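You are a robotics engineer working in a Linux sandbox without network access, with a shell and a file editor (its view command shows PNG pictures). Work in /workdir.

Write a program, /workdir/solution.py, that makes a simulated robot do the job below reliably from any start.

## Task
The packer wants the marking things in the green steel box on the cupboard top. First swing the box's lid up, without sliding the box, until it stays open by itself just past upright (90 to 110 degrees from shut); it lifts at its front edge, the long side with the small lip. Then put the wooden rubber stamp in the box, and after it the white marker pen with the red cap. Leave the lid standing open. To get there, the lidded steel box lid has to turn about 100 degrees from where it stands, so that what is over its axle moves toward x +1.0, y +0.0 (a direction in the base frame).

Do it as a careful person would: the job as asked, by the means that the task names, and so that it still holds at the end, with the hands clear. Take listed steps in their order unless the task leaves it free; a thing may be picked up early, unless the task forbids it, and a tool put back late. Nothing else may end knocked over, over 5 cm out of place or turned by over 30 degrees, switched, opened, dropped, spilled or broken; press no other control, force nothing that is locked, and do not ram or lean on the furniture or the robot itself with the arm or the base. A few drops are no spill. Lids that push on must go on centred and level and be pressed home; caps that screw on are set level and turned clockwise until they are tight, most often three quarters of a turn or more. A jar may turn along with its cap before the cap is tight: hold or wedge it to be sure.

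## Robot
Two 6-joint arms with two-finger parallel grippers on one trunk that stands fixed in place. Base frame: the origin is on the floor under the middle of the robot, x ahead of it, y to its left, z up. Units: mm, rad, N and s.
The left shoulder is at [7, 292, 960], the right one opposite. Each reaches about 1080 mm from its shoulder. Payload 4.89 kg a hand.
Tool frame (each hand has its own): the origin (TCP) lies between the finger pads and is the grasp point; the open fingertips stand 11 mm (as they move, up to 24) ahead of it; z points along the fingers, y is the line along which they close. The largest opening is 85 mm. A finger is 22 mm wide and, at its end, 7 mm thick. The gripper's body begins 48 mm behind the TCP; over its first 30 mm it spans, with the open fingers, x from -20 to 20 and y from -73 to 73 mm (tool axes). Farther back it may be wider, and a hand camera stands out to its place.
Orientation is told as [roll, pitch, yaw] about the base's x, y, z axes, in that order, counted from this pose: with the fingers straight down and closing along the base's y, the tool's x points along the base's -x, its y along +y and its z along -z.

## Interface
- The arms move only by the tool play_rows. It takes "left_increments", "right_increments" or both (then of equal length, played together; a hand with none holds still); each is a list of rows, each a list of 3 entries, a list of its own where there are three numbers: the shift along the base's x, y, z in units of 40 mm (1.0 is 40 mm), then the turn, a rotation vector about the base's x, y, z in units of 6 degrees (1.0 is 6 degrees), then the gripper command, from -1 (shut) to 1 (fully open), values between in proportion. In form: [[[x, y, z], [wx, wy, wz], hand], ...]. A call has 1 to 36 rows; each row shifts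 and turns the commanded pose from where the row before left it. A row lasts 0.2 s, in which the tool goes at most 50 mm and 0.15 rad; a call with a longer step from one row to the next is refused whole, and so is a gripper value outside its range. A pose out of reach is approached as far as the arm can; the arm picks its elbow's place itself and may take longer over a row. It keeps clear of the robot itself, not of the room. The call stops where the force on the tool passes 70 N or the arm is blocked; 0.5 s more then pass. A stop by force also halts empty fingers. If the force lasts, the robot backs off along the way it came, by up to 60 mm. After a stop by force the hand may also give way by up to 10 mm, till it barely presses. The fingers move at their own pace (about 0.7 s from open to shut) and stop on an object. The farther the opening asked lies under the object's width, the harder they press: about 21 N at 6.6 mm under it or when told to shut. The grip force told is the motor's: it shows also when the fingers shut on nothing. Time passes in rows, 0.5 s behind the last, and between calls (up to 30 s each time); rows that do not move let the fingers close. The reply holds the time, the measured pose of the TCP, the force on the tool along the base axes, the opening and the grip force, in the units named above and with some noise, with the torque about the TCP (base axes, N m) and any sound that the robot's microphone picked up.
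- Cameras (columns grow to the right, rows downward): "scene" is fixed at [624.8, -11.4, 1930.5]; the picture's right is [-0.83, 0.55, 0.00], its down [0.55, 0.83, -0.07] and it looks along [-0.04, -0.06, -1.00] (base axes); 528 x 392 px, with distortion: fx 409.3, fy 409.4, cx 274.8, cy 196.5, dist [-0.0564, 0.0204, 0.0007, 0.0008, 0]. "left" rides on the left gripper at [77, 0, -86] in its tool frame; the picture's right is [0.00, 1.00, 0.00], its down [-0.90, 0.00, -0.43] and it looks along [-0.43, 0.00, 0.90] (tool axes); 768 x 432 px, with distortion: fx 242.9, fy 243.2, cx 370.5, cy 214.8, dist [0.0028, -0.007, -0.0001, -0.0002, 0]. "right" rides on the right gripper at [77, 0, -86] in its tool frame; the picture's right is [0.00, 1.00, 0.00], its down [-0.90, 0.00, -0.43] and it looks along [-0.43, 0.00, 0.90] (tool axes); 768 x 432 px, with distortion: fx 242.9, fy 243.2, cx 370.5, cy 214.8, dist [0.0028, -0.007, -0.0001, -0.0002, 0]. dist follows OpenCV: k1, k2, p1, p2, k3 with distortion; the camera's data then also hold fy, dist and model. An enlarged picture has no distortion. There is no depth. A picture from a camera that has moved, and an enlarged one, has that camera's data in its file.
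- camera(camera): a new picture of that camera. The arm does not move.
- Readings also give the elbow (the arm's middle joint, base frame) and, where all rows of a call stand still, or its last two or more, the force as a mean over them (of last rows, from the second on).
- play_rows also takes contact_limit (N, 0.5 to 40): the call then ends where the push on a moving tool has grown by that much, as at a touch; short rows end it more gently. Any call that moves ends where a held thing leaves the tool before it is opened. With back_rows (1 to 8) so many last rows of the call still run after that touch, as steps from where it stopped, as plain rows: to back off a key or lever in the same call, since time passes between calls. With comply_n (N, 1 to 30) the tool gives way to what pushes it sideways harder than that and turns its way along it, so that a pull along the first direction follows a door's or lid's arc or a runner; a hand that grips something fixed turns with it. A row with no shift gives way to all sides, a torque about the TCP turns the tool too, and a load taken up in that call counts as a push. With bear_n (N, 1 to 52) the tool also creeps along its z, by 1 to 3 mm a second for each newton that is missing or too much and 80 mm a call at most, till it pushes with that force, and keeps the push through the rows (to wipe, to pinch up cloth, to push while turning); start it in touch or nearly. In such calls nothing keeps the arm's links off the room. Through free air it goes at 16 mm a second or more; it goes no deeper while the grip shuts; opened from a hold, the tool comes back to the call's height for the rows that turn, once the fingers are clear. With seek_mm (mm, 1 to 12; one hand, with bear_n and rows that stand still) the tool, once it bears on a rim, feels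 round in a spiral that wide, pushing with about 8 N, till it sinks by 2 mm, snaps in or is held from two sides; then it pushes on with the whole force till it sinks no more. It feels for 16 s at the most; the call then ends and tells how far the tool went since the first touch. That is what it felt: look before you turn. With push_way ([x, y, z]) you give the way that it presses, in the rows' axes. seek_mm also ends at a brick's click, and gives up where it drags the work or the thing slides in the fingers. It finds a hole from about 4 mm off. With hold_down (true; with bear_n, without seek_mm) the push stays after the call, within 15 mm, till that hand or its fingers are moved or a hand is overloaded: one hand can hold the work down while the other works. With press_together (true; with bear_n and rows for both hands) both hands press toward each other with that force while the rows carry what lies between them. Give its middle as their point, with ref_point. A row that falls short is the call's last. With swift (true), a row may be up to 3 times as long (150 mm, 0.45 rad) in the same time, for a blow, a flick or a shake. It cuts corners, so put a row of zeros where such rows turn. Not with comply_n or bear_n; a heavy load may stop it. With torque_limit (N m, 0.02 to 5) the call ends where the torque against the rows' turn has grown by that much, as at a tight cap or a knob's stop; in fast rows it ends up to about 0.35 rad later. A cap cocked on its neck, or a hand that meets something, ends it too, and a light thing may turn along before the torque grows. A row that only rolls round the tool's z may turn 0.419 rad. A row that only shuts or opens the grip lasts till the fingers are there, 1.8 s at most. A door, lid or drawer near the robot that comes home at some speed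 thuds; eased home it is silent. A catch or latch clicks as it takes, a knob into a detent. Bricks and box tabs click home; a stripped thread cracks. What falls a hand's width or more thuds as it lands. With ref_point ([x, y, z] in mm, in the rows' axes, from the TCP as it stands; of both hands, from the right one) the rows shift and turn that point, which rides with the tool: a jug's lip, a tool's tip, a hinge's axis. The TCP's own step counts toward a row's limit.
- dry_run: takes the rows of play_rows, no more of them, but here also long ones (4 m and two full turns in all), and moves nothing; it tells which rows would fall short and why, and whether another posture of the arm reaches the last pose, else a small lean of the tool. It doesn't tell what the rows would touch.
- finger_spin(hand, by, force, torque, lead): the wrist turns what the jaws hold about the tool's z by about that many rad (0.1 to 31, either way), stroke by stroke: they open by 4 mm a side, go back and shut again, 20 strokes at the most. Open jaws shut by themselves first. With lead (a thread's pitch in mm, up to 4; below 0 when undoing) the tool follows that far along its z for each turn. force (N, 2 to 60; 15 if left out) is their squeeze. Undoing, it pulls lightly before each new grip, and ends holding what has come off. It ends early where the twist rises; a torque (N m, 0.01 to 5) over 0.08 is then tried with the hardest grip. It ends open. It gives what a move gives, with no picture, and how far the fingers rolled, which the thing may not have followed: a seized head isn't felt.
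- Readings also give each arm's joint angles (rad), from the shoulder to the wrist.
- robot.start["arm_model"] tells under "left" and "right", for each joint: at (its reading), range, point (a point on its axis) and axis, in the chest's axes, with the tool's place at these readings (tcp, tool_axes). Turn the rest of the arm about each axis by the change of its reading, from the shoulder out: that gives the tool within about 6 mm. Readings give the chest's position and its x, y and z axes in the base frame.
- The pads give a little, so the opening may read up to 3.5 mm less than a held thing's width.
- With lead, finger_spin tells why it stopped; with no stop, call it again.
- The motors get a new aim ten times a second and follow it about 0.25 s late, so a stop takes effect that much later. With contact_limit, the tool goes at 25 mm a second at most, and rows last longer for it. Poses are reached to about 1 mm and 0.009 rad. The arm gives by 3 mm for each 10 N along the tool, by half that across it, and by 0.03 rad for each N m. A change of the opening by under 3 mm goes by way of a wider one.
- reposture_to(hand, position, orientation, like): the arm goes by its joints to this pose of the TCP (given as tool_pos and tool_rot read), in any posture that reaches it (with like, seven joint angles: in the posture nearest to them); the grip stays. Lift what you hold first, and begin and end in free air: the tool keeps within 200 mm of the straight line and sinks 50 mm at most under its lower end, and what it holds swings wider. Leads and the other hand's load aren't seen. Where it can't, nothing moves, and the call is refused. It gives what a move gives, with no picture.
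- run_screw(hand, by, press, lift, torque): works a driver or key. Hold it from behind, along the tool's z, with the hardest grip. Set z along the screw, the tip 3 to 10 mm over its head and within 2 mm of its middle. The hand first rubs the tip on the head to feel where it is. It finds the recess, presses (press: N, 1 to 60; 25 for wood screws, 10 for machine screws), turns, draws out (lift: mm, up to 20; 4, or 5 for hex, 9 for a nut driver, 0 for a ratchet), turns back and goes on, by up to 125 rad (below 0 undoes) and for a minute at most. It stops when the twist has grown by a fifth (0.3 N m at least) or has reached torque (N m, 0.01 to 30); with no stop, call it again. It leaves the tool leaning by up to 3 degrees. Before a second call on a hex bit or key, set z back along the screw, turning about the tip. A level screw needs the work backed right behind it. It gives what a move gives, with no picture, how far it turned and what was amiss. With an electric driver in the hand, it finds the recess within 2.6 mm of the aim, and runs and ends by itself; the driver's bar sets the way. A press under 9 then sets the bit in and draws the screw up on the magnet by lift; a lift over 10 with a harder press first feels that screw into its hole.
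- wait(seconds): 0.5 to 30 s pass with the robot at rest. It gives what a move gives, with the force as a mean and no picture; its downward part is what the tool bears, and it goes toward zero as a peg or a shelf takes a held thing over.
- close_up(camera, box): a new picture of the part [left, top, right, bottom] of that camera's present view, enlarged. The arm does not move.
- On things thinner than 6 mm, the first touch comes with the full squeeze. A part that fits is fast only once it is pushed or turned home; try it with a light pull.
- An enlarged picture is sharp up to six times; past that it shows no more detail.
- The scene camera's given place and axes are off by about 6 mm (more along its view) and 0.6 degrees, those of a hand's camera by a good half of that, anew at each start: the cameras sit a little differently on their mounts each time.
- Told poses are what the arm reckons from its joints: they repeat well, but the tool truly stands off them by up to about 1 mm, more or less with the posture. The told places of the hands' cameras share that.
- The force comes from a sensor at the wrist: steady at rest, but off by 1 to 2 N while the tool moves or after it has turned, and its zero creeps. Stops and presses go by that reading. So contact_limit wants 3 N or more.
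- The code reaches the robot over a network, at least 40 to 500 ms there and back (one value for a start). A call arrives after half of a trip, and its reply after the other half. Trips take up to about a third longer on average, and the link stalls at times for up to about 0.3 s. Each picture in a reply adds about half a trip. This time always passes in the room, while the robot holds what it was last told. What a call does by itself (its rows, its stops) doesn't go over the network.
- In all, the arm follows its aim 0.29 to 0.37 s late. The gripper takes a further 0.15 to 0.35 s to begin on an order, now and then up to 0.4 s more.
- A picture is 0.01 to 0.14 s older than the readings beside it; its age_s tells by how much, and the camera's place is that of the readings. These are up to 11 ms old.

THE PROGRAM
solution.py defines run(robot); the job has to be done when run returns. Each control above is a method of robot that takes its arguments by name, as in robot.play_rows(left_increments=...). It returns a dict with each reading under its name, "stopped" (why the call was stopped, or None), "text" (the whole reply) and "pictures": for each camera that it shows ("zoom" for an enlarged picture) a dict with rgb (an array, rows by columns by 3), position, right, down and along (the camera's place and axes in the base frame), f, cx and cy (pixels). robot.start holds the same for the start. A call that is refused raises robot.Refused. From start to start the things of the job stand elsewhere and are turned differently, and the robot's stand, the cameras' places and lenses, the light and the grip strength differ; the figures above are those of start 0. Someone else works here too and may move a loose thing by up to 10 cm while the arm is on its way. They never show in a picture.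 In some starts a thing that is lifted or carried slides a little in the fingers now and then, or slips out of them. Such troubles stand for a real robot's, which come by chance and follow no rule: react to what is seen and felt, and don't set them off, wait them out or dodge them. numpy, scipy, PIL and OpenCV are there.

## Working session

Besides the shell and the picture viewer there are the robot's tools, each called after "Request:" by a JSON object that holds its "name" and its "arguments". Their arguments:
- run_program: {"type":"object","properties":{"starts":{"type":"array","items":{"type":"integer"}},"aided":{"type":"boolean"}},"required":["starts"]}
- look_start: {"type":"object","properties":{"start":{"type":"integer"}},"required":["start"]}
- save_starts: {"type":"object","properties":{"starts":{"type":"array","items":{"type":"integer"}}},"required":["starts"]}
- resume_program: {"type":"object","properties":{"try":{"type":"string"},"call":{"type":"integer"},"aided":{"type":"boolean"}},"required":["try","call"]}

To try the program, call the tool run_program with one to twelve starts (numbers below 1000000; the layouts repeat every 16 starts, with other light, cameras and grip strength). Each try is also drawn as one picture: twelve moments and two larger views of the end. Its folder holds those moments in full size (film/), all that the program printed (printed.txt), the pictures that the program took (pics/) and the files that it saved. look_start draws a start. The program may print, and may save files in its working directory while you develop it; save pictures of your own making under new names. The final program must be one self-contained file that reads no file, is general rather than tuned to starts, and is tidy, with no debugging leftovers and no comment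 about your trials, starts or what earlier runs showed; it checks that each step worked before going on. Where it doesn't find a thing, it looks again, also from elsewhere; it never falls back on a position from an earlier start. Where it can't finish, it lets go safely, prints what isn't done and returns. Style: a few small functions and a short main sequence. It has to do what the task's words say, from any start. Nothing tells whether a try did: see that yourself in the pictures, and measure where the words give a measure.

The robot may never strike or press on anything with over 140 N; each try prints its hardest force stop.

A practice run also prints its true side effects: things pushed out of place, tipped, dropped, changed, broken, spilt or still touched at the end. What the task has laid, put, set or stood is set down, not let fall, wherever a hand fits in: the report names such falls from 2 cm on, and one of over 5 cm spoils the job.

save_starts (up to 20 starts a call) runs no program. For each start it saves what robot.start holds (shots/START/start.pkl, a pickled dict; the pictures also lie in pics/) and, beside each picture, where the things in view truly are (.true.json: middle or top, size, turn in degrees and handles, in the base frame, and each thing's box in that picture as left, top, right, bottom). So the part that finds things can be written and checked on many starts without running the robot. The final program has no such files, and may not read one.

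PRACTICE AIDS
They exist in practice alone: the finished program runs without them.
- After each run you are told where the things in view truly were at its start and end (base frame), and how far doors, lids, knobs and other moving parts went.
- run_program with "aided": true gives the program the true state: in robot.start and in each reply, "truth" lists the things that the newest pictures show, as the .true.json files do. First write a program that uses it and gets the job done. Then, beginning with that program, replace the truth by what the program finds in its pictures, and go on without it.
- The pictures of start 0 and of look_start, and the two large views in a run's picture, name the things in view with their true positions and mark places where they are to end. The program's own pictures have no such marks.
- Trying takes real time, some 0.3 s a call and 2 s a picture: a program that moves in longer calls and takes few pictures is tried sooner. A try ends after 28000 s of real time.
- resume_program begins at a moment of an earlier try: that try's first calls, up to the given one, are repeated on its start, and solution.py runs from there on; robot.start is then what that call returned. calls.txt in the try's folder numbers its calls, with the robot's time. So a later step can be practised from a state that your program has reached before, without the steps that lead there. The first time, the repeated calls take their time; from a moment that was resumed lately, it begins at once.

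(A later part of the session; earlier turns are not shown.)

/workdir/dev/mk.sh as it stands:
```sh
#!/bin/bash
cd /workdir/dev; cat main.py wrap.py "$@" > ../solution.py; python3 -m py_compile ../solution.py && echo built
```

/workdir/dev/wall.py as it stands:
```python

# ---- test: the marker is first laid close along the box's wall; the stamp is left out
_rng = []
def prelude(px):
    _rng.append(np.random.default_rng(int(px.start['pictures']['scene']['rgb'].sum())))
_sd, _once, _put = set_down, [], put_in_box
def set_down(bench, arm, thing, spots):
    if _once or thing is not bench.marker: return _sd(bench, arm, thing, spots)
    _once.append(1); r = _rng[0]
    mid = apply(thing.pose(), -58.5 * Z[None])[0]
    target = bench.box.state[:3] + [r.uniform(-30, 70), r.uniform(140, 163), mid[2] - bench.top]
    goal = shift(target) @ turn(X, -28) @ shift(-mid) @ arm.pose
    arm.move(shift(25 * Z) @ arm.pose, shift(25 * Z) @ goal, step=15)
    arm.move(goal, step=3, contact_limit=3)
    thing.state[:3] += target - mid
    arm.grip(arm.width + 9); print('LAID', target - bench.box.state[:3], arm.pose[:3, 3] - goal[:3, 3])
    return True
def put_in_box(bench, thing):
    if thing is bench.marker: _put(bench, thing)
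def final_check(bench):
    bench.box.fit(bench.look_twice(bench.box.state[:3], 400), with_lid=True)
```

```bash
cd /workdir/dev; sed -n 1,460p main.py
```

```text
"""Swing the green box's lid open, then put the rubber stamp and the marker pen in the box.

Lengths are in mm and angles in degrees. A pose is a 4x4 matrix in the base frame, and most
helpers take stacks of poses too. A ball is a row (x, y, z, radius).
"""
from collections import namedtuple
from functools import partial
from itertools import product

import cv2
import numpy as np
from numpy.linalg import inv, norm
from scipy import ndimage
from scipy.optimize import least_squares
from scipy.spatial import cKDTree
from scipy.spatial.transform import Rotation

X, Y, Z = np.eye(3)
DOWN = np.diag([-1.0, 1.0, -1.0, 1.0])  # the tool with its fingers straight down
CAMERA = np.array([77.0, 0.0, -86.0])  # a hand camera's place in the tool frame
WORKTOP = 850.0  # first guess of the cupboard's height; the box's fit measures it
AREA = np.array([[-115, -750], [355, 750]])  # the part of the top that is searched, from the box
STANDOFF = 80.0  # length of the guarded last stretch to a grasp
SURE = 0.21  # match score from which a thing counts as seen
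TIGHT = 150.0  # cost of a grip from which the hand is short of room

Grip = namedtuple("Grip", "cost pose opening width")


class NotDone(Exception):
    """A step of the job could not be finished."""


# ---------------------------------------------------------------- geometry

def unit(vectors):
    return vectors / norm(vectors, axis=-1, keepdims=True)


def grid(*axes):
    """All combinations of the given values, one to a row."""
    return np.stack(np.meshgrid(*axes, indexing="ij"), -1).reshape(-1, len(axes)).astype(float)


def shift(offset):
    pose = np.tile(np.eye(4), np.shape(offset)[:-1] + (1, 1))
    pose[..., :3, 3] = offset
    return pose


def turn(axis, degrees):
    pose = np.tile(np.eye(4), np.shape(degrees) + (1, 1))
    pose[..., :3, :3] = Rotation.from_rotvec(np.multiply.outer(degrees, axis), degrees=True).as_matrix()
    return pose


def apply(pose, points):
    return points @ pose[..., :3, :3].swapaxes(-1, -2) + pose[..., None, :3, 3]


def line(start, end, spacing):
    return np.linspace(start, end, int(np.ceil(norm(end - start) / spacing)) + 1)


# ---------------------------------------------------------------- pictures

def above(value, level, softness):
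    return 0.5 + 0.5 * np.tanh((value - level) / softness)


def wood_tone(tone):
    """The tone of the cupboard's wood: the reddest of the common browns, which cardboard is not."""
    browns = tone[(abs(tone - [4.5, -0.45, -0.45]) < [1, 0.25, 0.25]).all(-1)]
    if not len(browns):
        return np.median(tone, (0, 1))
    return np.median(browns[abs(browns[:, 1] - np.percentile(browns[:, 1], 25)) < 0.07], 0)


class View:
    """A picture with its camera. Tones are logarithms, taken relative to the cupboard's wood."""

    def __init__(self, picture, wood=None):
        self.eye = np.array(picture["position"], float)
        self.axes = np.array([picture["right"], picture["down"], picture["along"]])
        self.focal = np.array([picture["f"], picture.get("fy", picture["f"])])
        self.middle = np.array([picture["cx"], picture["cy"]])
        self.dist = picture.get("dist", np.zeros(5))
        self.rgb = cv2.GaussianBlur(picture["rgb"].astype(np.float32), (0, 0), 0.8) + 2
        r, g, b = np.log(self.rgb).transpose(2, 0, 1)
        tone = np.dstack([g, g - r, b - g])
        self.wood = wood_tone(tone) if wood is None else wood
        self.tone = tone - self.wood
        light, u, v = self.tone.transpose(2, 0, 1)
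        self.colours = {
            "beech": above(light + 5 * u - 3 * v, 0.15, 0.4) * above(0.17, u, 0.04) * above(0.16, abs(v + 0.09), 0.04),
            "red": above(-0.35, u, 0.15) * above(v, 0.15, 0.1),
            "white": above(0.16, abs(u - 0.35), 0.05) * above(v, 0.22, 0.06) * above(light, -0.1, 0.3)}
        slope = (cv2.Sobel(tone, -1, 1, 0) + 1j * cv2.Sobel(tone, -1, 0, 1)) * np.float32([1, 3, 1.5])
        # Complex numbers: the size tells how clear an edge is, the angle is twice its normal's.
        self.edges = ndimage.gaussian_filter((slope ** 2).sum(2) / ((abs(slope) ** 2).sum(2) + 0.1), 0.8)

    def project(self, points):
        local = (points - self.eye) @ self.axes.T
        xy = local[..., :2] / np.maximum(local[..., 2:], 1)
        r2 = np.minimum((xy ** 2).sum(-1, keepdims=True), 4)
        return xy * (1 + self.dist[0] * r2 + self.dist[1] * r2 ** 2) * self.focal + self.middle

    def sample(self, image, points):
        """The image's values where these points of the room appear; 0 outside the picture."""
        pixels = self.project(points)
        return ndimage.map_coordinates(image, [pixels[..., 1], pixels[..., 0]], order=1)

    def ground(self, pixel, height):
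        ray = np.r_[(pixel - self.middle) / self.focal, 1] @ self.axes
        return self.eye + ray * (height - self.eye[2]) / ray[2]

    def unobstructed(self, pixels):
        """Those of the pixels that are clear of the picture's border and of a hand camera's own gripper."""
        across, down = ((pixels - self.middle) / self.focal).T
        inside = ((pixels > 1) & (pixels < np.subtract(self.rgb.shape[1::-1], 2))).all(1)
        return pixels[inside & (down < np.where(abs(across) < 0.25, 0.67, 0.1))]

    def green_outline(self):
        """The pixels on the outline of the large patches of vivid green."""
        r, g, b = self.rgb.transpose(2, 0, 1)
        greenness = g / np.maximum(r, b) * (g > 20)
        patches, _ = ndimage.label(greenness > 1.12)
        vivid = np.bincount(patches.ravel(), greenness.ravel() > 1.45)
        mask = (vivid > max(600, 0.2 * vivid.max()))[patches]
        contours, _ = cv2.findContours(mask.astype(np.uint8), cv2.RETR_EXTERNAL, cv2.CHAIN_APPROX_NONE)
        return np.concatenate([np.empty((0, 2))] + [contour[:, 0] for contour in contours])

    def bare(self, or_vivid=False):
        """Where bare wood shows; on request also vivid colours, which the cards and the box have."""
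        light, u, v = cv2.GaussianBlur(self.tone, (0, 0), 1.2).transpose(2, 0, 1)
        mask = (abs(u) < 0.085) & (v > -0.17) & (v < 0.1) & (light > -0.6)
        if or_vivid:
            mask |= ((abs(u - 0.9 * v) > 0.3) | (v > 0.75)) & (light > -0.8)
        return ndimage.binary_opening(ndimage.binary_closing(mask, iterations=2), iterations=3).astype(np.float32)


def camera_offset(view, tool):
    """How far a hand camera sits from its told place (tool axes), from the open fingers' edges."""
    edges = [((-11, 42.6, -23), (-11, 42.6, 2), -1.5 * X), ((-6, 42.6, 10.7), (6, 42.6, 10.7), 1.5 * Z),
             ((11, 44.1, -23), (11, 44.1, 2), 0.8 * Y), ((11, 49.1, -25), (11, 49.1, 0), -0.8 * Y),
             ((11, 45, -27), (11, 48, -27), 1.2 * Z)]
    pairs = np.concatenate([[np.linspace(a, b, 6) + side * brighter for side in (1, -1)] for a, b, brighter in edges], 1)
    pairs = np.concatenate([pairs, pairs * [1, -1, 1]], 1)
    light, best = np.log(view.rgb.max(2) + 6), np.zeros(3)
    for steps in (np.arange(-10, 11), np.linspace(-1, 1, 9)):
        offsets = best + grid(steps, steps, steps)
        values = view.sample(light, apply(tool, pairs - offsets[:, None, None]))
        best = offsets[np.tanh(2 * (values[:, 0] - values[:, 1])).mean(1).argmax()]
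    return best


# ---------------------------------------------------------------- the box and the things

def rounded_corners(half_x, half_y, z):
    angles = np.radians([0, 30, 60, 90])
    arc = np.c_[half_x - 7.5 + 7.5 * np.cos(angles), half_y - 7.5 + 7.5 * np.sin(angles), np.full(4, z)]
    return np.concatenate([arc * signs for signs in grid((1, -1), (1, -1), [1])])


class Box:
    """The steel box. Its frame lies under its middle, with x toward the hinge.

    Its state is (x, y, z, yaw, lid angle).
    """
    HINGE = np.array([86.0, 0.0, 54.0])
    LIP_EDGE, RIM = np.array([[-177, 0, 2.3], [-171, 0, 0.6]])  # from the hinge, with the lid shut
    FLOOR = 4.0
    BODY = np.r_[rounded_corners(75.4, 115.4, 0), rounded_corners(84, 125, 53)]
    LID = np.r_[rounded_corners(84, 125, 54.5), rounded_corners(81.3, 122.3, 75.8), rounded_corners(78.7, 119.7, 79)]
    LIP = grid((-89.5, -83), (-35, 35), (56, 64))

    def __init__(self, place):
        self.state = np.r_[place, 0.0, 0.0]

    def poses(self, state=None):
        """The poses of the body and of the lid."""
        state = self.state if state is None else state
        body = shift(state[:3]) @ turn(Z, state[3])
        return body, body @ shift(self.HINGE) @ turn(Y, state[4]) @ shift(-self.HINGE)

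    def misfit(self, state, outlines):
        """For each view, how many pixels its green outline lies outside that of the model."""
        body, lid = self.poses(state)
        rows = []
        for view, pixels in outlines:
            distances = []
            for part in (apply(body, self.BODY), apply(lid, self.LID), apply(lid, self.LIP)):
                corners = view.project(part)
                hull = corners[cv2.convexHull(corners.astype(np.float32), returnPoints=False)[:, 0]]
                normals = unit(np.roll(hull, -1, 0) - hull)[:, ::-1] * [1, -1]
                distances.append((pixels @ normals.T - (hull * normals).sum(1)).max(1))
            rows.append(np.min(distances, 0) + 0.5)
        return np.array(rows)

    def refine(self, state, free, outlines):
        """The remaining misfit and the state, with its free entries adjusted to the outlines."""
        for scale in (10, 1):
            result = least_squares(lambda step: self.misfit(state + free * step, outlines).ravel(),
                                   np.zeros(5), loss="cauchy", f_scale=scale)
            state = state + free * result.x
        return result.cost, state

    def fit(self, views, with_height=False, with_lid=False):
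        """Take the box's state from the views; tells whether the model explains them."""
        outlines = [(view, view.unobstructed(view.green_outline())) for view in views]
        outlines = [(view, pixels[np.arange(150) * len(pixels) // 150]) for view, pixels in outlines if len(pixels) > 150]
        if not outlines:
            return False
        fits = [self.refine(np.r_[self.state[:4], angle], np.array([1, 1, with_height, 1, with_lid and angle > 0]), outlines)
                for angle in ((0, 30, 70, 105) if with_lid else self.state[4:])]
        state = min(fits, key=lambda fit: fit[0])[1]
        plausible = (abs(state - self.state) < [150, 150, 50, 45, 120]).all()
        explained = plausible and np.median((abs(self.misfit(state, outlines)) < 3).mean(1)) > 0.5
        if explained:
            self.state = state
        return explained

    def surface(self):
        cells = grid(np.linspace(-1, 1, 29), np.linspace(-1, 1, 43), np.linspace(0, 1, 10))
        wall = (abs(cells[:, :2]) == 1).any(1)
        body, lid = self.poses()
        return np.r_[apply(body, cells[wall] * ([75, 115, 53] + cells[wall, 2:] * [9, 10, 0])),
                     apply(lid, cells[wall | (cells[:, 2] == 1)] * [84, 125, 26] + 54 * Z),
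                     apply(lid, grid([0], np.arange(-45, 46, 9), [98]))]

    def local(self, points):
        return apply(inv(self.poses()[0]), points)

    def divides(self, points):
        """For each set of points, whether the box's wall stands between them."""
        points = self.local(points)
        inside = (abs(points[..., :2]) < [78, 118]).all(-1)
        return inside.any(-1) & ~inside.all(-1) & (points[..., 2] < 53).all(-1)

    def is_open(self):
        return 90 <= self.state[4] <= 110

    def holds(self, thing):
        points = self.local(thing.surface())
        return (abs(points[:, :2]) < [86, 127]).all() and points[:, 2].min() < 30

    def is_clear_of(self, thing):
        """Whether the thing keeps out of the place behind the hinge, where the open lid leans."""
        points = self.local(thing.surface())
        return not ((points[:, 0] > 84) & (abs(points[:, 1]) < 190)).any()


class Patch:
    """The part of the top that is searched: all of it, or that within some distance of a thing."""

    def __init__(self, box, thing=None, distance=0):
        self.box, self.corners = box, box.state[:2] + AREA
        if thing is not None:
            self.corners = np.clip(thing.centre()[:2] + [[-distance], [distance]], *self.corners)

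    def contains(self, points):
        x, y, _ = self.box.local(points).T
        ledge = (x < -75) & (abs(y) < 150)  # in front of the box, too narrow for a thing to lie on
        return ((self.corners[0] < points[:, :2]) & (points[:, :2] < self.corners[1])).all(1) & ~ledge


class Thing:
    """A turned shape along its own z axis, with a round head at the origin and maybe a block.

    Its state is (x, y, z, yaw, tilt, spin), or None while it is not known.
    profile: rows (z, radius, colour). rests: the (head height, tilt, spin, odds) it can lie at.
    grips: rows (point, width there, whether the jaws close along its axis, price).
    """

    def __init__(self, name, profile, rests, grips, block=None):
        self.name, self.rests, self.grips, self.block = name, rests, grips, block
        self.stations, self.radii, self.colours = map(np.array, zip(*sorted(profile)))
        self.head = np.interp(0, self.stations, self.radii)
        self.state = None
        # Bits of outline, each a point, a direction and how far from the point it runs.
        bits = [(z * Z, side * Z, r) for z, r, _ in profile if z < 0 for side in (1, -1)]
        self.balls = np.array([(0, 0, z, r) for z, r, _ in profile], float)
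        if block is not None:
            for axis, count in enumerate((5, 3, 1)):
                steps = [(np.arange(count) * 2 + 1) / count - 1 if i == axis else (-1, 1) for i in range(3)]
                bits += [(block[0] + step * block[1], np.eye(3)[axis], 0) for step in grid(*steps)]
            inner = block[0] + grid(np.linspace(-1, 1, 5), (-1, 1), (-1, 1)) * (block[1] - 3)
            self.balls = np.r_[self.balls, np.c_[inner, np.full(len(inner), 4)]]
        self.bits = [np.array(column, float) for column in zip(*bits)]
        self.middle = self.stations.mean() * Z

    def pose(self, state=None):
        state = self.state if state is None else state
        return shift(state[..., :3]) @ turn(Z, state[..., 3]) @ turn(Y, state[..., 4]) @ turn(Z, state[..., 5])

    def surface(self):
        points = self.balls[:, :3] + np.r_[np.eye(3), -np.eye(3)][:, None] * self.balls[:, 3:]
        return apply(self.pose(), points.reshape(-1, 3))

    def centre(self):
        return apply(self.pose(), self.middle[None])[0]

    def can_roll(self):
        return self.block is None and self.state[4] == 90

    def hidden(self, points, rays):
        """Which of its own points the thing covers, looking against these rays."""
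        nearest = points + rays * np.maximum(-(points * rays).sum(-1, keepdims=True), 0)
        ahead = points + 2 * rays
        radius = np.interp(ahead[..., 2], self.stations, self.radii, left=0, right=0)
        covered = (norm(nearest, axis=-1) < self.head - 0.6) | (norm(ahead[..., :2], axis=-1) < radius - 1)
        if self.block is not None:
            covered |= (abs(ahead - self.block[0]) < self.block[1] - 0.1).all(-1)
        return covered

    def match(self, view, poses):
        """How well the thing's outline and colours, at each pose, agree with one view."""
        ring = turn(view.axes[2], np.arange(0, 360, 15))[:, :3, :3] @ view.axes[0]
        points = np.r_[self.bits[0], 0 * ring]
        tangents = np.concatenate([np.tile(self.bits[1], (len(poses), 1, 1)), ring @ poses[:, :3, :3]], 1)
        radii = np.r_[self.bits[2], np.full(len(ring), self.head)]
        rays = unit(apply(inv(poses), view.eye[None]) - points)
        rim = points + unit(np.cross(tangents, rays)) * radii[:, None]
        seen = ~self.hidden(rim, rays)
        rim, further = apply(poses, rim), apply(poses, rim + tangents)
        course = np.angle((view.project(further) - view.project(rim)) @ [1, 1j])
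        agreement = -(view.sample(view.edges, rim) * np.exp(-2j * course)).real * seen
        body, head = (np.maximum(agreement[:, part].sum(1), 0) / (seen[:, part].sum(1) + 2)
                      for part in (np.s_[:-len(ring)], np.s_[-len(ring):]))
        outline = np.sqrt(body * head)
        axis = apply(poses, self.stations[:, None] * Z)
        shares = [view.sample(view.colours[c], axis[:, self.colours == c]).mean(1) for c in set(self.colours)]
        return outline * np.min(shares, 0)

    def search(self, views, patch, rest, wobble):
        """The best score and state at one way of resting, with the thing's middle on the patch."""
        def best_two(values):
            return np.sort(values, 0)[-2:].mean(0)

        rng = np.random.default_rng(0)
        reach = norm(self.middle)
        cells = grid(*(np.arange(low - reach, high + reach, 3) for low, high in patch.corners.T), [rest[0]])
        colour = self.colours[self.stations == 0][0]
        odds = best_two([view.sample(view.colours[colour], cells) for view in views]).astype(float) ** 6 + 1e-9
        cells = rng.choice(cells, 2000, p=odds / odds.sum())
        states = np.c_[cells, rng.uniform(-180, 180, len(cells)), np.tile(rest[1:3], (len(cells), 1))]
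        for spread in (6, 5, 4, 3, 2, 1.5, 1, 0.5, 0):
            poses = self.pose(states)
            off_rest = norm(states[:, [2, 4]] - rest[:2], axis=1)
            scores = best_two([self.match(view, poses) for view in views]) * (0.88 + 0.12 * np.exp(-(off_rest / 5) ** 2))
            scores *= patch.contains((poses @ shift(self.middle))[:, :3, 3])
            leaders = states[np.argsort(-scores)[:25]]
            states = np.r_[leaders, np.repeat(leaders, 10, 0) + rng.normal(size=(250, 6)) * spread * np.array(wobble)]
        state = leaders[0]
        if norm(state[[2, 4]] - rest[:2]) < 9:
            state[[2, 4]] = rest[:2]
        return scores.max(), state

    def find(self, views, patch):
        """Take the thing's state from two or more views; tells whether it was seen."""
        top = patch.box.state[2]
        found = [(odds, *self.search(views, patch, (top + height, tilt, spin), (1, 1, 0.5, 4, tilt > 0, 0)))
                 for height, tilt, spin, odds in self.rests]
        _, score, state = max(found, key=lambda row: row[0] * row[1])
        self.state = state if score > SURE else None
        return self.state is not None

    def recheck(self, view, patch):
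        """Its state as one near view shows it; the known state if it does not show."""
        score, state = self.search([view], patch, self.state[[2, 4, 5]], (1, 1, 0, 4, 0, 0))
        return state if score > SURE else self.state


def rubber_stamp():
    profile = zip((6, 0, -8, -13, -18, -24, -30, -36, -41), (14.4, 15.6, 14, 11.8, 9.8, 8.2, 7.5, 7.6, 8.1))
    return Thing("rubber stamp", [(z, r, "beech") for z, r in profile],
                 rests=[(62, 0, 0, 1), (16, 90, 90, 1), (16, 108, 0, 1), (55, 45, 90, 0.8)],
                 grips=[((0, 0, 0), 31.3, False, 0)] + [((x, 0, -53), 16.5, True, 150) for x in (-24, 24)],
                 block=(-52.5 * Z, np.array([30.5, 15.5, 7.5])))


def marker_pen():
    profile = ([(z, 9.3, "red") for z in (5, 0, -8, -16, -24, -31, -37)] + [(-122, 6.5, "red")]
               + [(z, r, "white") for z, r in np.linspace((-46, 8.4), (-114, 7.3), 9)])
    return Thing("marker pen", profile, rests=[(9, 90, 0, 1), (58, 67, 0, 0.8), (9, 113, 0, 0.8)],
                 grips=[((0, 0, off - 58), 17.0, False, 0.15 * off ** 2) for off in (-30, -15, 0, 15, 30)])


# ---------------------------------------------------------------- the arms

def fingertip(opening):
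    """How far the fingertips stand ahead of the TCP."""
    return np.interp(opening, [0, 17, 30, 42, 64, 85], [23.7, 24, 23.2, 22, 17.6, 10.7])


def hand_balls(opening):
    """Balls that cover fingers, gripper, camera and wrist, in the tool frame."""
    half, tip = opening / 2, fingertip(opening)
    finger = np.array([(x, half + 6, tip - back, 7.5) for x in (-5, 5) for back in (7, 22)]
                      + [(0, half + 18, tip - 46, 17), (0, half / 2 + 42, tip - 68, 16), (0, half / 6 + 56, tip - 90, 16)])
    body = [(0, 0, -75, 30), (0, 0, -120, 40), (0, 0, -160, 40), (0, 0, -200, 40), (0, 0, -242, 55),
            (80, 0, -100, 21), (50, 0, -105, 18), (-45, 0, -102, 25)]
    return np.r_[finger, finger * [1, -1, 1, 1], body]


class Arm:
    def __init__(self, robot, side):
        self.robot, self.side, self.sign = robot, side, 1 if side == "left" else -1
        self.base = np.add(robot.start["arm_model"][side]["point"][0], robot.start["chest position"])
        self.opening, self.parked, self.wood, self.offset = 85.0, False, None, None
        self.read(robot.start)

    def read(self, reply):
        roll, pitch, yaw = np.degrees(reply[self.side + "_tool_rot"])
        self.pose = shift(reply[self.side + "_tool_pos"]) @ turn(Z, yaw) @ turn(Y, pitch) @ turn(X, roll) @ DOWN
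        self.width = reply[self.side + "_grip_width"]

    def move(self, *poses, step=40.0, **options):
        """Go through the poses, `step` mm a row; tells whether the last one was reached unhindered."""
        rows, self.parked = [], False
        for start, end in zip((self.pose,) + poses, poses):
            way = end[:3, 3] - start[:3, 3]
            spin = Rotation.from_matrix(end[:3, :3] @ start[:3, :3].T).as_rotvec(degrees=True)
            count = int(max(norm(way) / step, norm(spin) / 7.5)) + 1
            rows += [[(way / count / 40).tolist(), (spin / count / 6).tolist(), self.opening / 42.5 - 1]] * count
        for first in range(0, len(rows), 36):
            reply = self.robot.play_rows(**{self.side + "_increments": rows[first:first + 36]}, **options)
            self.read(reply)
            if reply["stopped"]:
                return False
        return norm(self.pose[:3, 3] - poses[-1][:3, 3]) < 8

    def grip(self, opening):
        self.opening = opening
        self.move(self.pose)

    def park(self):
        if not self.parked:
            self.parked = self.move(shift([470, 330 * self.sign, 1180]) @ turn(Y, -20) @ DOWN)

    def look(self):
        """A view from the hand camera. The first one, with open fingers, also calibrates it."""
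        view = View(self.robot.camera(camera=self.side)["pictures"][self.side], self.wood)
        if self.offset is None:
            self.wood, self.offset = view.wood, camera_offset(view, self.pose)
        view.eye += self.pose[:3, :3] @ self.offset
        return view

    def strain(self, poses):
        """0 for poses well within reach and of the wrist's range of roll, and steeply more beyond."""
        along = poses[..., :3, 2]
        wrist = poses[..., :3, 3] - 242 * along - self.base
        span = np.maximum(norm(wrist[..., :2], axis=-1), 134)
        bearing = np.arctan2(wrist[..., 1], wrist[..., 0]) + self.sign * np.arcsin(134 / span)
        across = np.stack([-np.sin(bearing), np.cos(bearing), 0 * bearing], -1)
        stretch = norm(wrist - 100 * unit(np.cross(along, across)), axis=-1)
        roll = np.degrees(abs(heading(poses) - bearing))
        return 20 * (np.maximum([stretch - 806, 250 - span, roll - 150], 0) ** 2).sum(0)
```

```bash
cd /workdir/dev; sed -n 460,920p main.py
```

```text
def heading(poses):
    """The hand's turn about the vertical, in radians."""
    return np.arctan2(-poses[..., 0, 1], poses[..., 1, 1])


# ---------------------------------------------------------------- the cupboard top

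class Bench:
    """What is known of the cupboard top, and the looking that keeps it up to date."""

    def __init__(self, robot):
        self.robot, self.arms = robot, [Arm(robot, "left"), Arm(robot, "right")]
        self.stamp, self.marker = rubber_stamp(), marker_pen()
        self.box = self.clutter = self.bare_spots = None

    @property
    def top(self):
        return self.box.state[2]

    def arm_for(self, point):
        """The arm on that point's side, with the other one out of its way."""
        near, far = self.arms if point[1] >= 0 else self.arms[::-1]
        far.park()
        return near

    def look_at(self, arm, point, height):
        """View a point of the top from as steeply above as the arm can, in front of the lid."""
        pitch = np.arange(5, 55, 5)
        eyes = [point[0], point[1], self.top + height] - np.outer(height * np.tan(np.radians(pitch + 15)), X)
        poses = shift(eyes) @ turn(Y, -pitch) @ DOWN @ shift(-CAMERA)
        arm.opening = 85
        arm.move(poses[np.argmin(arm.strain(poses) + np.maximum(poses[:, 0, 3] - self.box.state[0] - 20, 0))])
        return arm.look()

    def look_twice(self, point, height=320):
        arm = self.arm_for(point)
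        return [self.look_at(arm, point + side * arm.sign * Y, height) for side in (70, -70)]

    def survey(self, height):
        views = []
        for arm in self.arms:
            self.arm_for(arm.base)
            for x, y in ((10, 490), (80, 300), (10, 110)):
                views.append(self.look_at(arm, self.box.state[:3] + [x, y * arm.sign, 0], height))
        return views

    def explore(self):
        """Find the box, the things and the clutter round them."""
        for camera in ("scene", "left", "right"):
            for arm in self.arms:
                arm.park()
            view = View(self.robot.camera(camera=camera)["pictures"][camera])
            outline = view.green_outline()
            if not len(outline):
                continue
            self.box = Box(view.ground(outline.mean(0), WORKTOP + 60) - 60 * Z)
            views = self.survey(380)
            if self.box.fit(views, with_height=True):
                self.map_clutter(views)
                for thing in (self.stamp, self.marker):
                    thing.find(views, Patch(self.box))
                return
        raise NotDone("the green box was not found")

    def map_clutter(self, views):
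        """Space is free where a view looks through it onto the top; the rest may be clutter."""
        axes = [np.arange(low, high + 1, 10) for low, high in AREA.T] + [np.arange(5, 260, 10)]
        cells = grid(*axes) + self.box.state[:3]
        shape = [len(axis) for axis in axes]
        votes = sum((unit(view.eye - cells)[:, 2] > 0.55) & (view.sample(view.bare(or_vivid=True), cells) > 0.5)
                    for view in views).reshape(shape)
        solid = ndimage.binary_opening(votes == 0, np.ones((4, 4, 1)))
        standing = ndimage.binary_opening(votes <= (axes[2] < 90), np.ones((4, 4, 1))).cumprod(2)  # shade misleads low down
        solid &= ndimage.binary_dilation(standing, np.ones((9, 9, 1)))  # clutter stands, and may overhang a little
        self.clutter = cells[solid.ravel()]
        spots = apply(self.box.poses()[0], grid((-20, 10, 40), np.arange(-450, 451, 30), [0]))
        round_them = spots[:, None] + grid((-40, 0, 40), (-40, 0, 40), [0])
        wood = np.max([view.sample(view.bare(), round_them) for view in views], 0)
        self.bare_spots = spots[wood.mean(1) > 0.7]

    def look_near(self, thing):
        """Measure a thing from above its last place; tells whether it was seen."""
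        expected = thing.state[:3]
        views = self.look_twice(expected)
        if norm(expected[:2] - self.box.state[:2]) < 150:
            self.box.fit(views)
        return thing.find(views, Patch(self.box, thing, 230))

    def locate(self, thing):
        """Measure where a thing is now: near its last place, else over the whole top."""
        if thing.state is not None and self.look_near(thing):
            return
        for height in (380, 300, 430, 340):
            if thing.find(self.survey(height), Patch(self.box)):
                return
        raise NotDone(f"the {thing.name} was not found")

    def floor_under(self, thing):
        """The height of what the thing lies on."""
        floor = self.top + Box.FLOOR * self.box.holds(thing)
        return max(floor, thing.surface()[:, 2].min() - 3)

    def gate(self, poses):
        """These hand poses shifted into the free air above the front of the top."""
        x, _, z = np.moveaxis(poses[..., :3, 3], -1, 0)
        return shift(np.stack([np.minimum(0, self.box.state[0] + 100 - x) - 120, 0 * x, self.top + 240 - z], -1)) @ poses

    def spare_spots(self, thing):
        """Rows (x, y, z, price) of bare places on the top; those with little room round them cost more."""
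        room = self.crowding(carried=thing)(shift(self.bare_spots), np.array([[0, 0, 60, 15]]), 70)
        return np.c_[self.bare_spots, room]

    def box_spots(self, thing):
        """Spots in the box, and dearer ones outside for a new grip where the hand cannot enter it."""
        inside = apply(self.box.poses()[0], grid(np.arange(-30, 21, 10), np.arange(-80, 81, 10), [Box.FLOOR]))
        return np.r_[np.c_[inside, np.zeros(len(inside))], self.spare_spots(thing) + [0, 0, 0, 1500]]

    def crowding(self, carried=None):
        """A function that prices how near balls, at a stack of poses, come to anything on the top."""
        things = [t.surface() for t in (self.stamp, self.marker) if t is not carried and t.state is not None]
        tree = cKDTree(np.concatenate([self.clutter, self.box.surface()] + things))

        def cost(poses, balls, margin):
            total = 0
            for centres, radius in zip(np.moveaxis(apply(poses, balls[:, :3]), -2, 0), balls[:, 3]):
                distance = tree.query(centres, distance_upper_bound=radius + margin)[0]
                if radius > 15.8:  # only fingertips and the things may come down to the top
                    distance = np.minimum(distance, centres[..., 2] - self.top)
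                total = total + np.maximum(radius + margin - distance, 0) ** 3 / margin
            return total
        return cost


# ---------------------------------------------------------------- planning

def way_out(bench, poses):
    """Poses along the way from these hand poses back along the fingers and on to the gate."""
    back = [poses @ shift(-distance * Z) for distance in np.linspace(0, STANDOFF, 4)]
    return np.array(back + list(np.linspace(back[-1], bench.gate(poses), 5)[1:]))


def grasp_options(thing):
    """For each grip of the thing: hand poses with the fingertips just past it, their prices, and its width."""
    yaw, tilt = thing.state[3:5]
    for point, width, along_axis, price in thing.grips:
        if along_axis and tilt == 0:
            continue
        headings = np.arange(-165, 166, 15) if tilt == 0 else (yaw + 90 * along_axis + np.array([0, 180])) % 360 - 180
        facing, lean, roll = grid(headings, np.arange(-60, 61, 10), (-16, -8, 0, 8, 16)).T
        poses = (shift(apply(thing.pose(), np.array([point]))) @ turn(Z, facing) @ turn(X, roll) @ turn(Y, -lean)
                 @ DOWN @ shift((width / 2 - 1 - fingertip(width)) * Z))
        yield poses, price + 0.02 * lean ** 2 + 0.15 * roll ** 2 + 0.003 * facing ** 2, width


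def plan_grasp(bench, arm, thing, failed):
    """The grip with most room and least leaning that is unlike the failed ones."""
    crowding, grips = bench.crowding(), []
    for (nominal, prices, width), spare in product(grasp_options(thing), (34, 22, 12)):
        opening = width + spare
        tips = np.concatenate([grid((-11, 11), (-gap / 2 - 7, gap / 2 + 7), [fingertip(gap)]) for gap in (opening, width)])
        lift = np.maximum(bench.floor_under(thing) - apply(nominal, tips)[..., 2].min(1), 0)
        poses = nominal @ shift(np.outer(lift / nominal[:, 2, 2], Z))
        depth = (1 - width / 2) * poses[:, 2, 2] + 7 * abs(poses[:, 2, 0]) - lift
        way, balls = way_out(bench, poses), hand_balls(opening)
        cost = (prices + 25 * np.maximum(4.5 - depth, 0) ** 2 + arm.strain(way).max(0)
                + 1e6 * bench.box.divides(apply(poses, tips[:4])))
        for pose in failed:
            cost += 600 * np.exp(-(norm(apply(poses - pose, balls[:, :3]), axis=-1).mean(1) / 30) ** 2)
        usable = cost < cost.min() + 700
        cost = cost[usable] + crowding(way[:, usable], balls, 12).sum(0)
        grips.append(Grip(cost.min(), poses[usable][cost.argmin()], opening, width))
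    return min(grips, key=lambda grip: grip.cost)


def plan_roll(bench, arm, thing):
    """The first and last pose of a stroke of the shut fingertips that rolls a lying pen into the open."""
    side, facing, lean, travel = grid((-90, 90), (0, 180), (0, 10, 20), (4, 8, 12, 16)).T
    course = shift(thing.centre()) @ turn(Z, thing.state[3] + side)
    ahead = shift(np.outer(travel, X))
    on_top = shift([8, 0, thing.head - 1 + fingertip(0)]) @ turn(Z, facing) @ DOWN
    starts, ends = course @ turn(Y, lean) @ inv(ahead) @ on_top, course @ ahead @ turn(Y, lean) @ on_top
    crowding, way = bench.crowding(carried=thing), way_out(bench, starts)
    cost = (crowding(course @ ahead @ inv(course) @ thing.pose(), thing.balls, 70) / 100 + lean
            + crowding(way, hand_balls(0), 10).sum(0) + arm.strain(way).max(0))
    return starts[cost.argmin()], ends[cost.argmin()]


def plan_place(bench, arm, thing, grasp, balls, spots):
    """The hand pose that sets the thing down, as it lay at its grasp, on the best of these spots."""
    points = thing.surface()
    foot = np.r_[(points.min(0) + points.max(0))[:2] / 2, points[:, 2].min()]
    index, angle = grid(range(len(spots)), np.arange(-180, 180, 15)).T
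    places, prices = spots[index.astype(int), :3], spots[index.astype(int), 3]
    poses = shift(places) @ turn(Z, angle) @ shift(-foot) @ grasp
    swing = np.degrees(abs(heading(poses) - heading(grasp)))
    crowding, way = bench.crowding(carried=thing), way_out(bench, poses)
    cost = (prices + 0.3 * norm(places - foot, axis=1) + 0.2 * swing + arm.strain(way).max(0)
            + sum(crowding(shift(lift * Z) @ poses, balls, 20) for lift in (0, 30, 60))
            + crowding(way, hand_balls(arm.width + 20), 12).sum(0))
    return poses[cost.argmin()]


def cheapest_levels(cost):
    """The cheapest way through cost[step, level] from level 0 to level 0: its cost and levels."""
    total, links = np.r_[0, np.full(cost.shape[1] - 1, np.inf)], []
    for row in cost:
        climb = row.cumsum()
        options = (total + row)[:, None] + abs(climb[:, None] - climb)
        links.append(options.argmin(0))
        total = options.min(0)
    levels = [0]
    for link in links[::-1]:
        levels.insert(0, link[levels[0]])
    return total[0], levels


def plan_route(bench, arm, thing, balls, goal):
    """Poses that carry the held thing to above the goal, as low as the clutter and the box allow."""
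    start, end = arm.pose[:3, 3], goal[:3, 3]
    angles = line(np.zeros(1), np.degrees([heading(goal) - heading(arm.pose)]), 7)[:, 0]
    attitudes = turn(Z, angles) @ shift(-start) @ arm.pose
    lifts = np.arange(30, 270, 10)
    crowding, routes = bench.crowding(carried=thing), []
    for via in (start, (3 * start + end) / 4, end, np.r_[start[0], end[1:]], np.r_[bench.box.state[0] - 30, start[1:]]):
        path = np.concatenate([shift(line(start, via, 18)[:-1]) @ attitudes[0], shift(via) @ attitudes,
                               shift(line(via, end, 18)[1:]) @ attitudes[-1]])
        poses = shift(np.outer(lifts, Z)) @ path[:, None]
        cost, levels = cheapest_levels(crowding(poses, balls, 22) + arm.strain(poses) + 5 + 0.2 * lifts)
        stops = sorted({(i, leaving, levels[i + leaving]) for i in range(len(path))
                        for leaving in range(1 + (levels[i] != levels[i + 1]))})
        routes.append((cost + 0.5 * norm(via - start), [poses[i, level] for i, _, level in stops]))
    return min(routes, key=lambda route: route[0])[1]


# ---------------------------------------------------------------- handling

def withdraw(bench, arm):
    arm.move(arm.pose @ shift(-STANDOFF * Z), step=20)
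    arm.move(bench.gate(arm.pose))


def approach(bench, arm, thing, pose, opening):
    """Bring the hand to a pose at the thing; given up if the thing has moved or something is in the way."""
    arm.opening = opening
    if not (arm.move(bench.gate(pose)) and arm.move(pose @ shift(-STANDOFF * Z), step=5, contact_limit=6)):
        return False
    nearby = Patch(bench.box, thing, 110)
    planned, thing.state = thing.state, thing.recheck(arm.look(), nearby)
    correction = (thing.state - planned)[:3]
    if norm(correction) > 10:
        return False
    pose = shift(correction) @ pose
    arm.move(pose, step=4, contact_limit=4)
    arrived = norm(arm.pose[:3, 3] - pose[:3, 3]) < 4.5
    return arrived and norm((thing.recheck(arm.look(), nearby) - thing.state)[:3]) < 25


def take_hold(bench, arm, thing, grip):
    if not approach(bench, arm, thing, grip.pose, grip.opening):
        return False
    arm.grip(0)
    held = abs(arm.width - grip.width) < 4
    if not held:
        arm.grip(grip.opening)
    return held


def roll_clear(bench, arm, thing):
    start, end = plan_roll(bench, arm, thing)
    if approach(bench, arm, thing, start @ shift(2 * Z), 0):
        pressing = arm.pose @ shift(1.2 * Z)
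        arm.move(pressing, pressing @ inv(start) @ end, step=3, contact_limit=12)


def lower(arm, height):
    """Lower the hand till it meets something; tells whether that was at about the expected height."""
    for limit in (3, 6):
        arm.move(shift((height - 12 - arm.pose[2, 3]) * Z) @ arm.pose, step=3, contact_limit=limit)
        if arm.pose[2, 3] < height + 12:
            return True
    return False


def set_down(bench, arm, thing, spots):
    """Carry the held thing to one of the spots and let go once it rests; tells whether it stayed in the hand."""
    grasp, width = arm.pose, arm.width
    in_hand = inv(grasp) @ thing.pose()
    balls = np.r_[hand_balls(width), np.c_[apply(in_hand, thing.balls[:, :3]), thing.balls[:, 3]]]
    for _ in range(5):
        goal = plan_place(bench, arm, thing, grasp, balls, spots)
        arrived = arm.move(*plan_route(bench, arm, thing, balls, goal), step=20)
        if arm.width < width / 2 or (arrived and lower(arm, goal[2, 3])):
            break
        spots[norm(spots[:, :2] - goal[:2, 3], axis=1) < 100, 3] += 3000
    kept = arm.width > width / 2
    if not kept:
        print(f"The {thing.name} slipped from the fingers; looking for it.")
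    thing.state[:3] = (arm.pose @ in_hand)[:3, 3]
    arm.grip(width + 20)
    return kept


def bring(bench, thing, is_there, spots):
    """Pick the thing up and set it down until a look shows that it is where it should be.

    A thing that only fell there is set down anew, if the hand has room to take it.
    """
    failed, fell = [], False
    bench.locate(thing)
    for attempt in range(14):
        arm = bench.arm_for(thing.state)
        grip = plan_grasp(bench, arm, thing, failed)
        if is_there(thing) and not (fell and grip.cost < TIGHT):
            return
        fell = False
        if grip.cost > TIGHT and thing.can_roll() and attempt < 9:
            roll_clear(bench, arm, thing)
        elif take_hold(bench, arm, thing, grip):
            fell = not set_down(bench, arm, thing, spots(thing))
        else:
            failed.append(grip.pose)
        withdraw(bench, arm)
        bench.locate(thing)
    if not is_there(thing):
        raise NotDone(f"the {thing.name} could not be moved to its place")


def lid_finger(arm, hinge, point, angle, pitch, depth, below=0.0, opening=50.0):
    """The hand pose with the lower finger `depth` in under a point of the lid, which stands at `angle`."""
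    on_its_side = turn(X, 90 * arm.sign) @ turn(Y, -90) @ DOWN
    to_tcp = shift([depth - fingertip(opening), 0, opening / 2 - below])
    return hinge @ shift(apply(turn(Y, angle), point[None])[0]) @ turn(Y, pitch) @ to_tcp @ on_its_side


def feel_front(arm, hinge):
    """Touch the wall under the lip; gives the hinge's pose as felt, or None if the wall is not there."""
    far, before, near, wall, past = (lid_finger(arm, hinge, Box.LIP_EDGE, 0, 10, depth, below=8)
                                     for depth in (-110, -25, -2, 9.5, 15))
    arm.opening = 50
    if not (arm.move(shift(100 * Z) @ far, before) and arm.move(near, step=4, contact_limit=4)):
        return None
    if arm.move(past, step=1.5, contact_limit=3):
        return None
    return hinge @ shift(np.clip((arm.pose - wall)[:3, 3] @ hinge[:3, 0], -3, 3) * X)


def swing_lid(arm, hinge):
    """Lift the lid by its lip, slide the finger in under its rim and push it past upright."""
    lip, rim = partial(lid_finger, arm, hinge, Box.LIP_EDGE), partial(lid_finger, arm, hinge, Box.RIM)
    strokes = [(50, 3, [lip(0, 10, 5.2, below=8), lip(0, 10, 5.2)]),
               (50, 40, [lip(angle, 10 + 1.24 * angle, np.interp(angle, [15, 50], [5.2, 8]))
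                         for angle in np.linspace(1, 50, 21)]),
               (50, 3, [lip(50, 72, 18)]),
               (50, 40, [rim(50, pitch, depth) for pitch, depth in np.linspace((71, 12), (45, 24), 8)]
                + [rim(angle, 45, 24) for angle in np.linspace(52, 68, 6)]),
               (25, 2, [rim(70, 45, 24, opening=25)]),
               (25, 40, [rim(angle, 45, 24, opening=25) for angle in np.linspace(71, 100, 24)])]
    for opening, step, poses in strokes:
        arm.opening = opening
        if not arm.move(*poses, step=step):
            break
    arm.grip(50)


# ---------------------------------------------------------------- the job

def open_lid(bench):
    box = bench.box
    for thing in (bench.stamp, bench.marker):
        if thing.state is None:
            bench.locate(thing)
        if not box.is_clear_of(thing):
            bring(bench, thing, box.is_clear_of, bench.spare_spots)
    seen = box.fit(bench.look_twice(box.state[:3]), with_height=True)
    for height in (400, 420, 380, 400):
        if seen:
            arm = bench.arm_for(box.state)
            hinge = feel_front(arm, box.poses()[0] @ shift(Box.HINGE + 15 * arm.sign * Y))
            if hinge is not None:
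                swing_lid(arm, hinge)
            arm.move(arm.pose @ shift(-STANDOFF * Z), step=15)
            arm.move(shift((bench.top + 280 - arm.pose[2, 3]) * Z) @ arm.pose)
        seen = box.fit(bench.look_twice(box.state[:3], height), with_lid=True)
        if seen and box.is_open():
            return
    raise NotDone("the lid did not stay open")


def put_in_box(bench, thing):
    bring(bench, thing, bench.box.holds, bench.box_spots)


def final_check(bench):
    box = bench.box
    bench.locate(bench.stamp)
    seen = box.fit(bench.look_twice(box.state[:3], 400), with_lid=True)
    if not (seen and box.is_open() and box.holds(bench.stamp)):
        raise NotDone("the last look does not show the lid open and the stamp in the box")


def run(robot):
    bench = Bench(robot)
    steps = [("find the box", bench.explore),
             ("open the lid", lambda: open_lid(bench)),
             ("put the stamp in the box", lambda: put_in_box(bench, bench.stamp)),
             ("put the marker in the box", lambda: put_in_box(bench, bench.marker)),
             ("check the result", lambda: final_check(bench))]
    try:
        while steps:
            steps[0][1]()
            print("Done:", steps.pop(0)[0])
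    except (NotDone, robot.Refused) as reason:
        print(f"Stopped, as {reason}. Not done:", "; ".join(name for name, _ in steps))
    for arm in bench.arms:
        arm.park()
```

```bash
cd /workdir/dev; ./mk.sh wall.py
```

```text
built
```

Request:
{"name": "run_program", "arguments": {"starts": [119,120], "aided": true}}

```text
start 119: the program ran to its end; ended at 375 s after 166 calls; force stops 0; side effects: none; picture: runs/041_start119/film.png
truly, at the start (base frame, mm): lidded steel box lid middle [848.0, 0.0, 926.0], turned to -0.0 degrees (shut 0.0, open 105.0); rubber stamp middle [949.0, -431.0, 889.0], turned -180.0 degrees; marker pen middle [850.0, 240.0, 859.0], turned -180.0 degrees
truly, at the end (base frame, mm): lidded steel box lid middle [980.0, 0.0, 984.0], turned to 105.0 degrees (shut 0.0, open 105.0); rubber stamp middle [949.0, -431.0, 889.0], turned -180.0 degrees; cash box top [850.0, 0.0, 854.0], turned -90.0 degrees; marker pen middle [852.0, 27.0, 862.0], turned 134.0 degrees
truly, parts that move: lidded steel box lid turns from 0 (shut) to 105 (open) degrees: -0 at the start, -0 to 105 on the way, 105 at the end; kitchen scale tare button slides from 0 (shut) to 2 (open) mm: -0 at the start, -0 to -0 on the way, -0 at the end; right packing cupboard door turns from 0 (shut) to 108 (open) degrees: 0 at the start, 0 to 0 on the way, 0 at the end; left packing cupboard door turns from 0 (shut) to 108 (open) degrees: 0 at the start, 0 to 0 on the way, 0 at the end

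start 120: the program ran to its end; ended at 475 s after 187 calls; force stops 0; side effects: none; picture: runs/041_start120/film.png
truly, at the start (base frame, mm): lidded steel box lid middle [798.0, -50.0, 926.0], turned to -0.0 degrees (shut 0.0, open 105.0); rubber stamp middle [957.0, -422.0, 889.0], turned -20.0 degrees; marker pen middle [800.0, 190.0, 859.0], turned 180.0 degrees
truly, at the end (base frame, mm): lidded steel box lid middle [930.0, -50.0, 984.0], turned to 105.0 degrees (shut 0.0, open 105.0); rubber stamp middle [957.0, -422.0, 889.0], turned -20.0 degrees; cash box top [800.0, -50.0, 854.0], turned -90.0 degrees; marker pen middle [892.0, 93.0, 860.0], turned 179.0 degrees
truly, parts that move: lidded steel box lid turns from 0 (shut) to 105 (open) degrees: -0 at the start, -0 to 105 on the way, 105 at the end; kitchen scale tare button slides from 0 (shut) to 2 (open) mm: -0 at the start, -0 to -0 on the way, -0 at the end; right packing cupboard door turns from 0 (shut) to 108 (open) degrees: 0 at the start, 0 to 0 on the way, 0 at the end; left packing cupboard door turns from 0 (shut) to 108 (open) degrees: 0 at the start, 0 to 0 on the way, 0 at the end
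```

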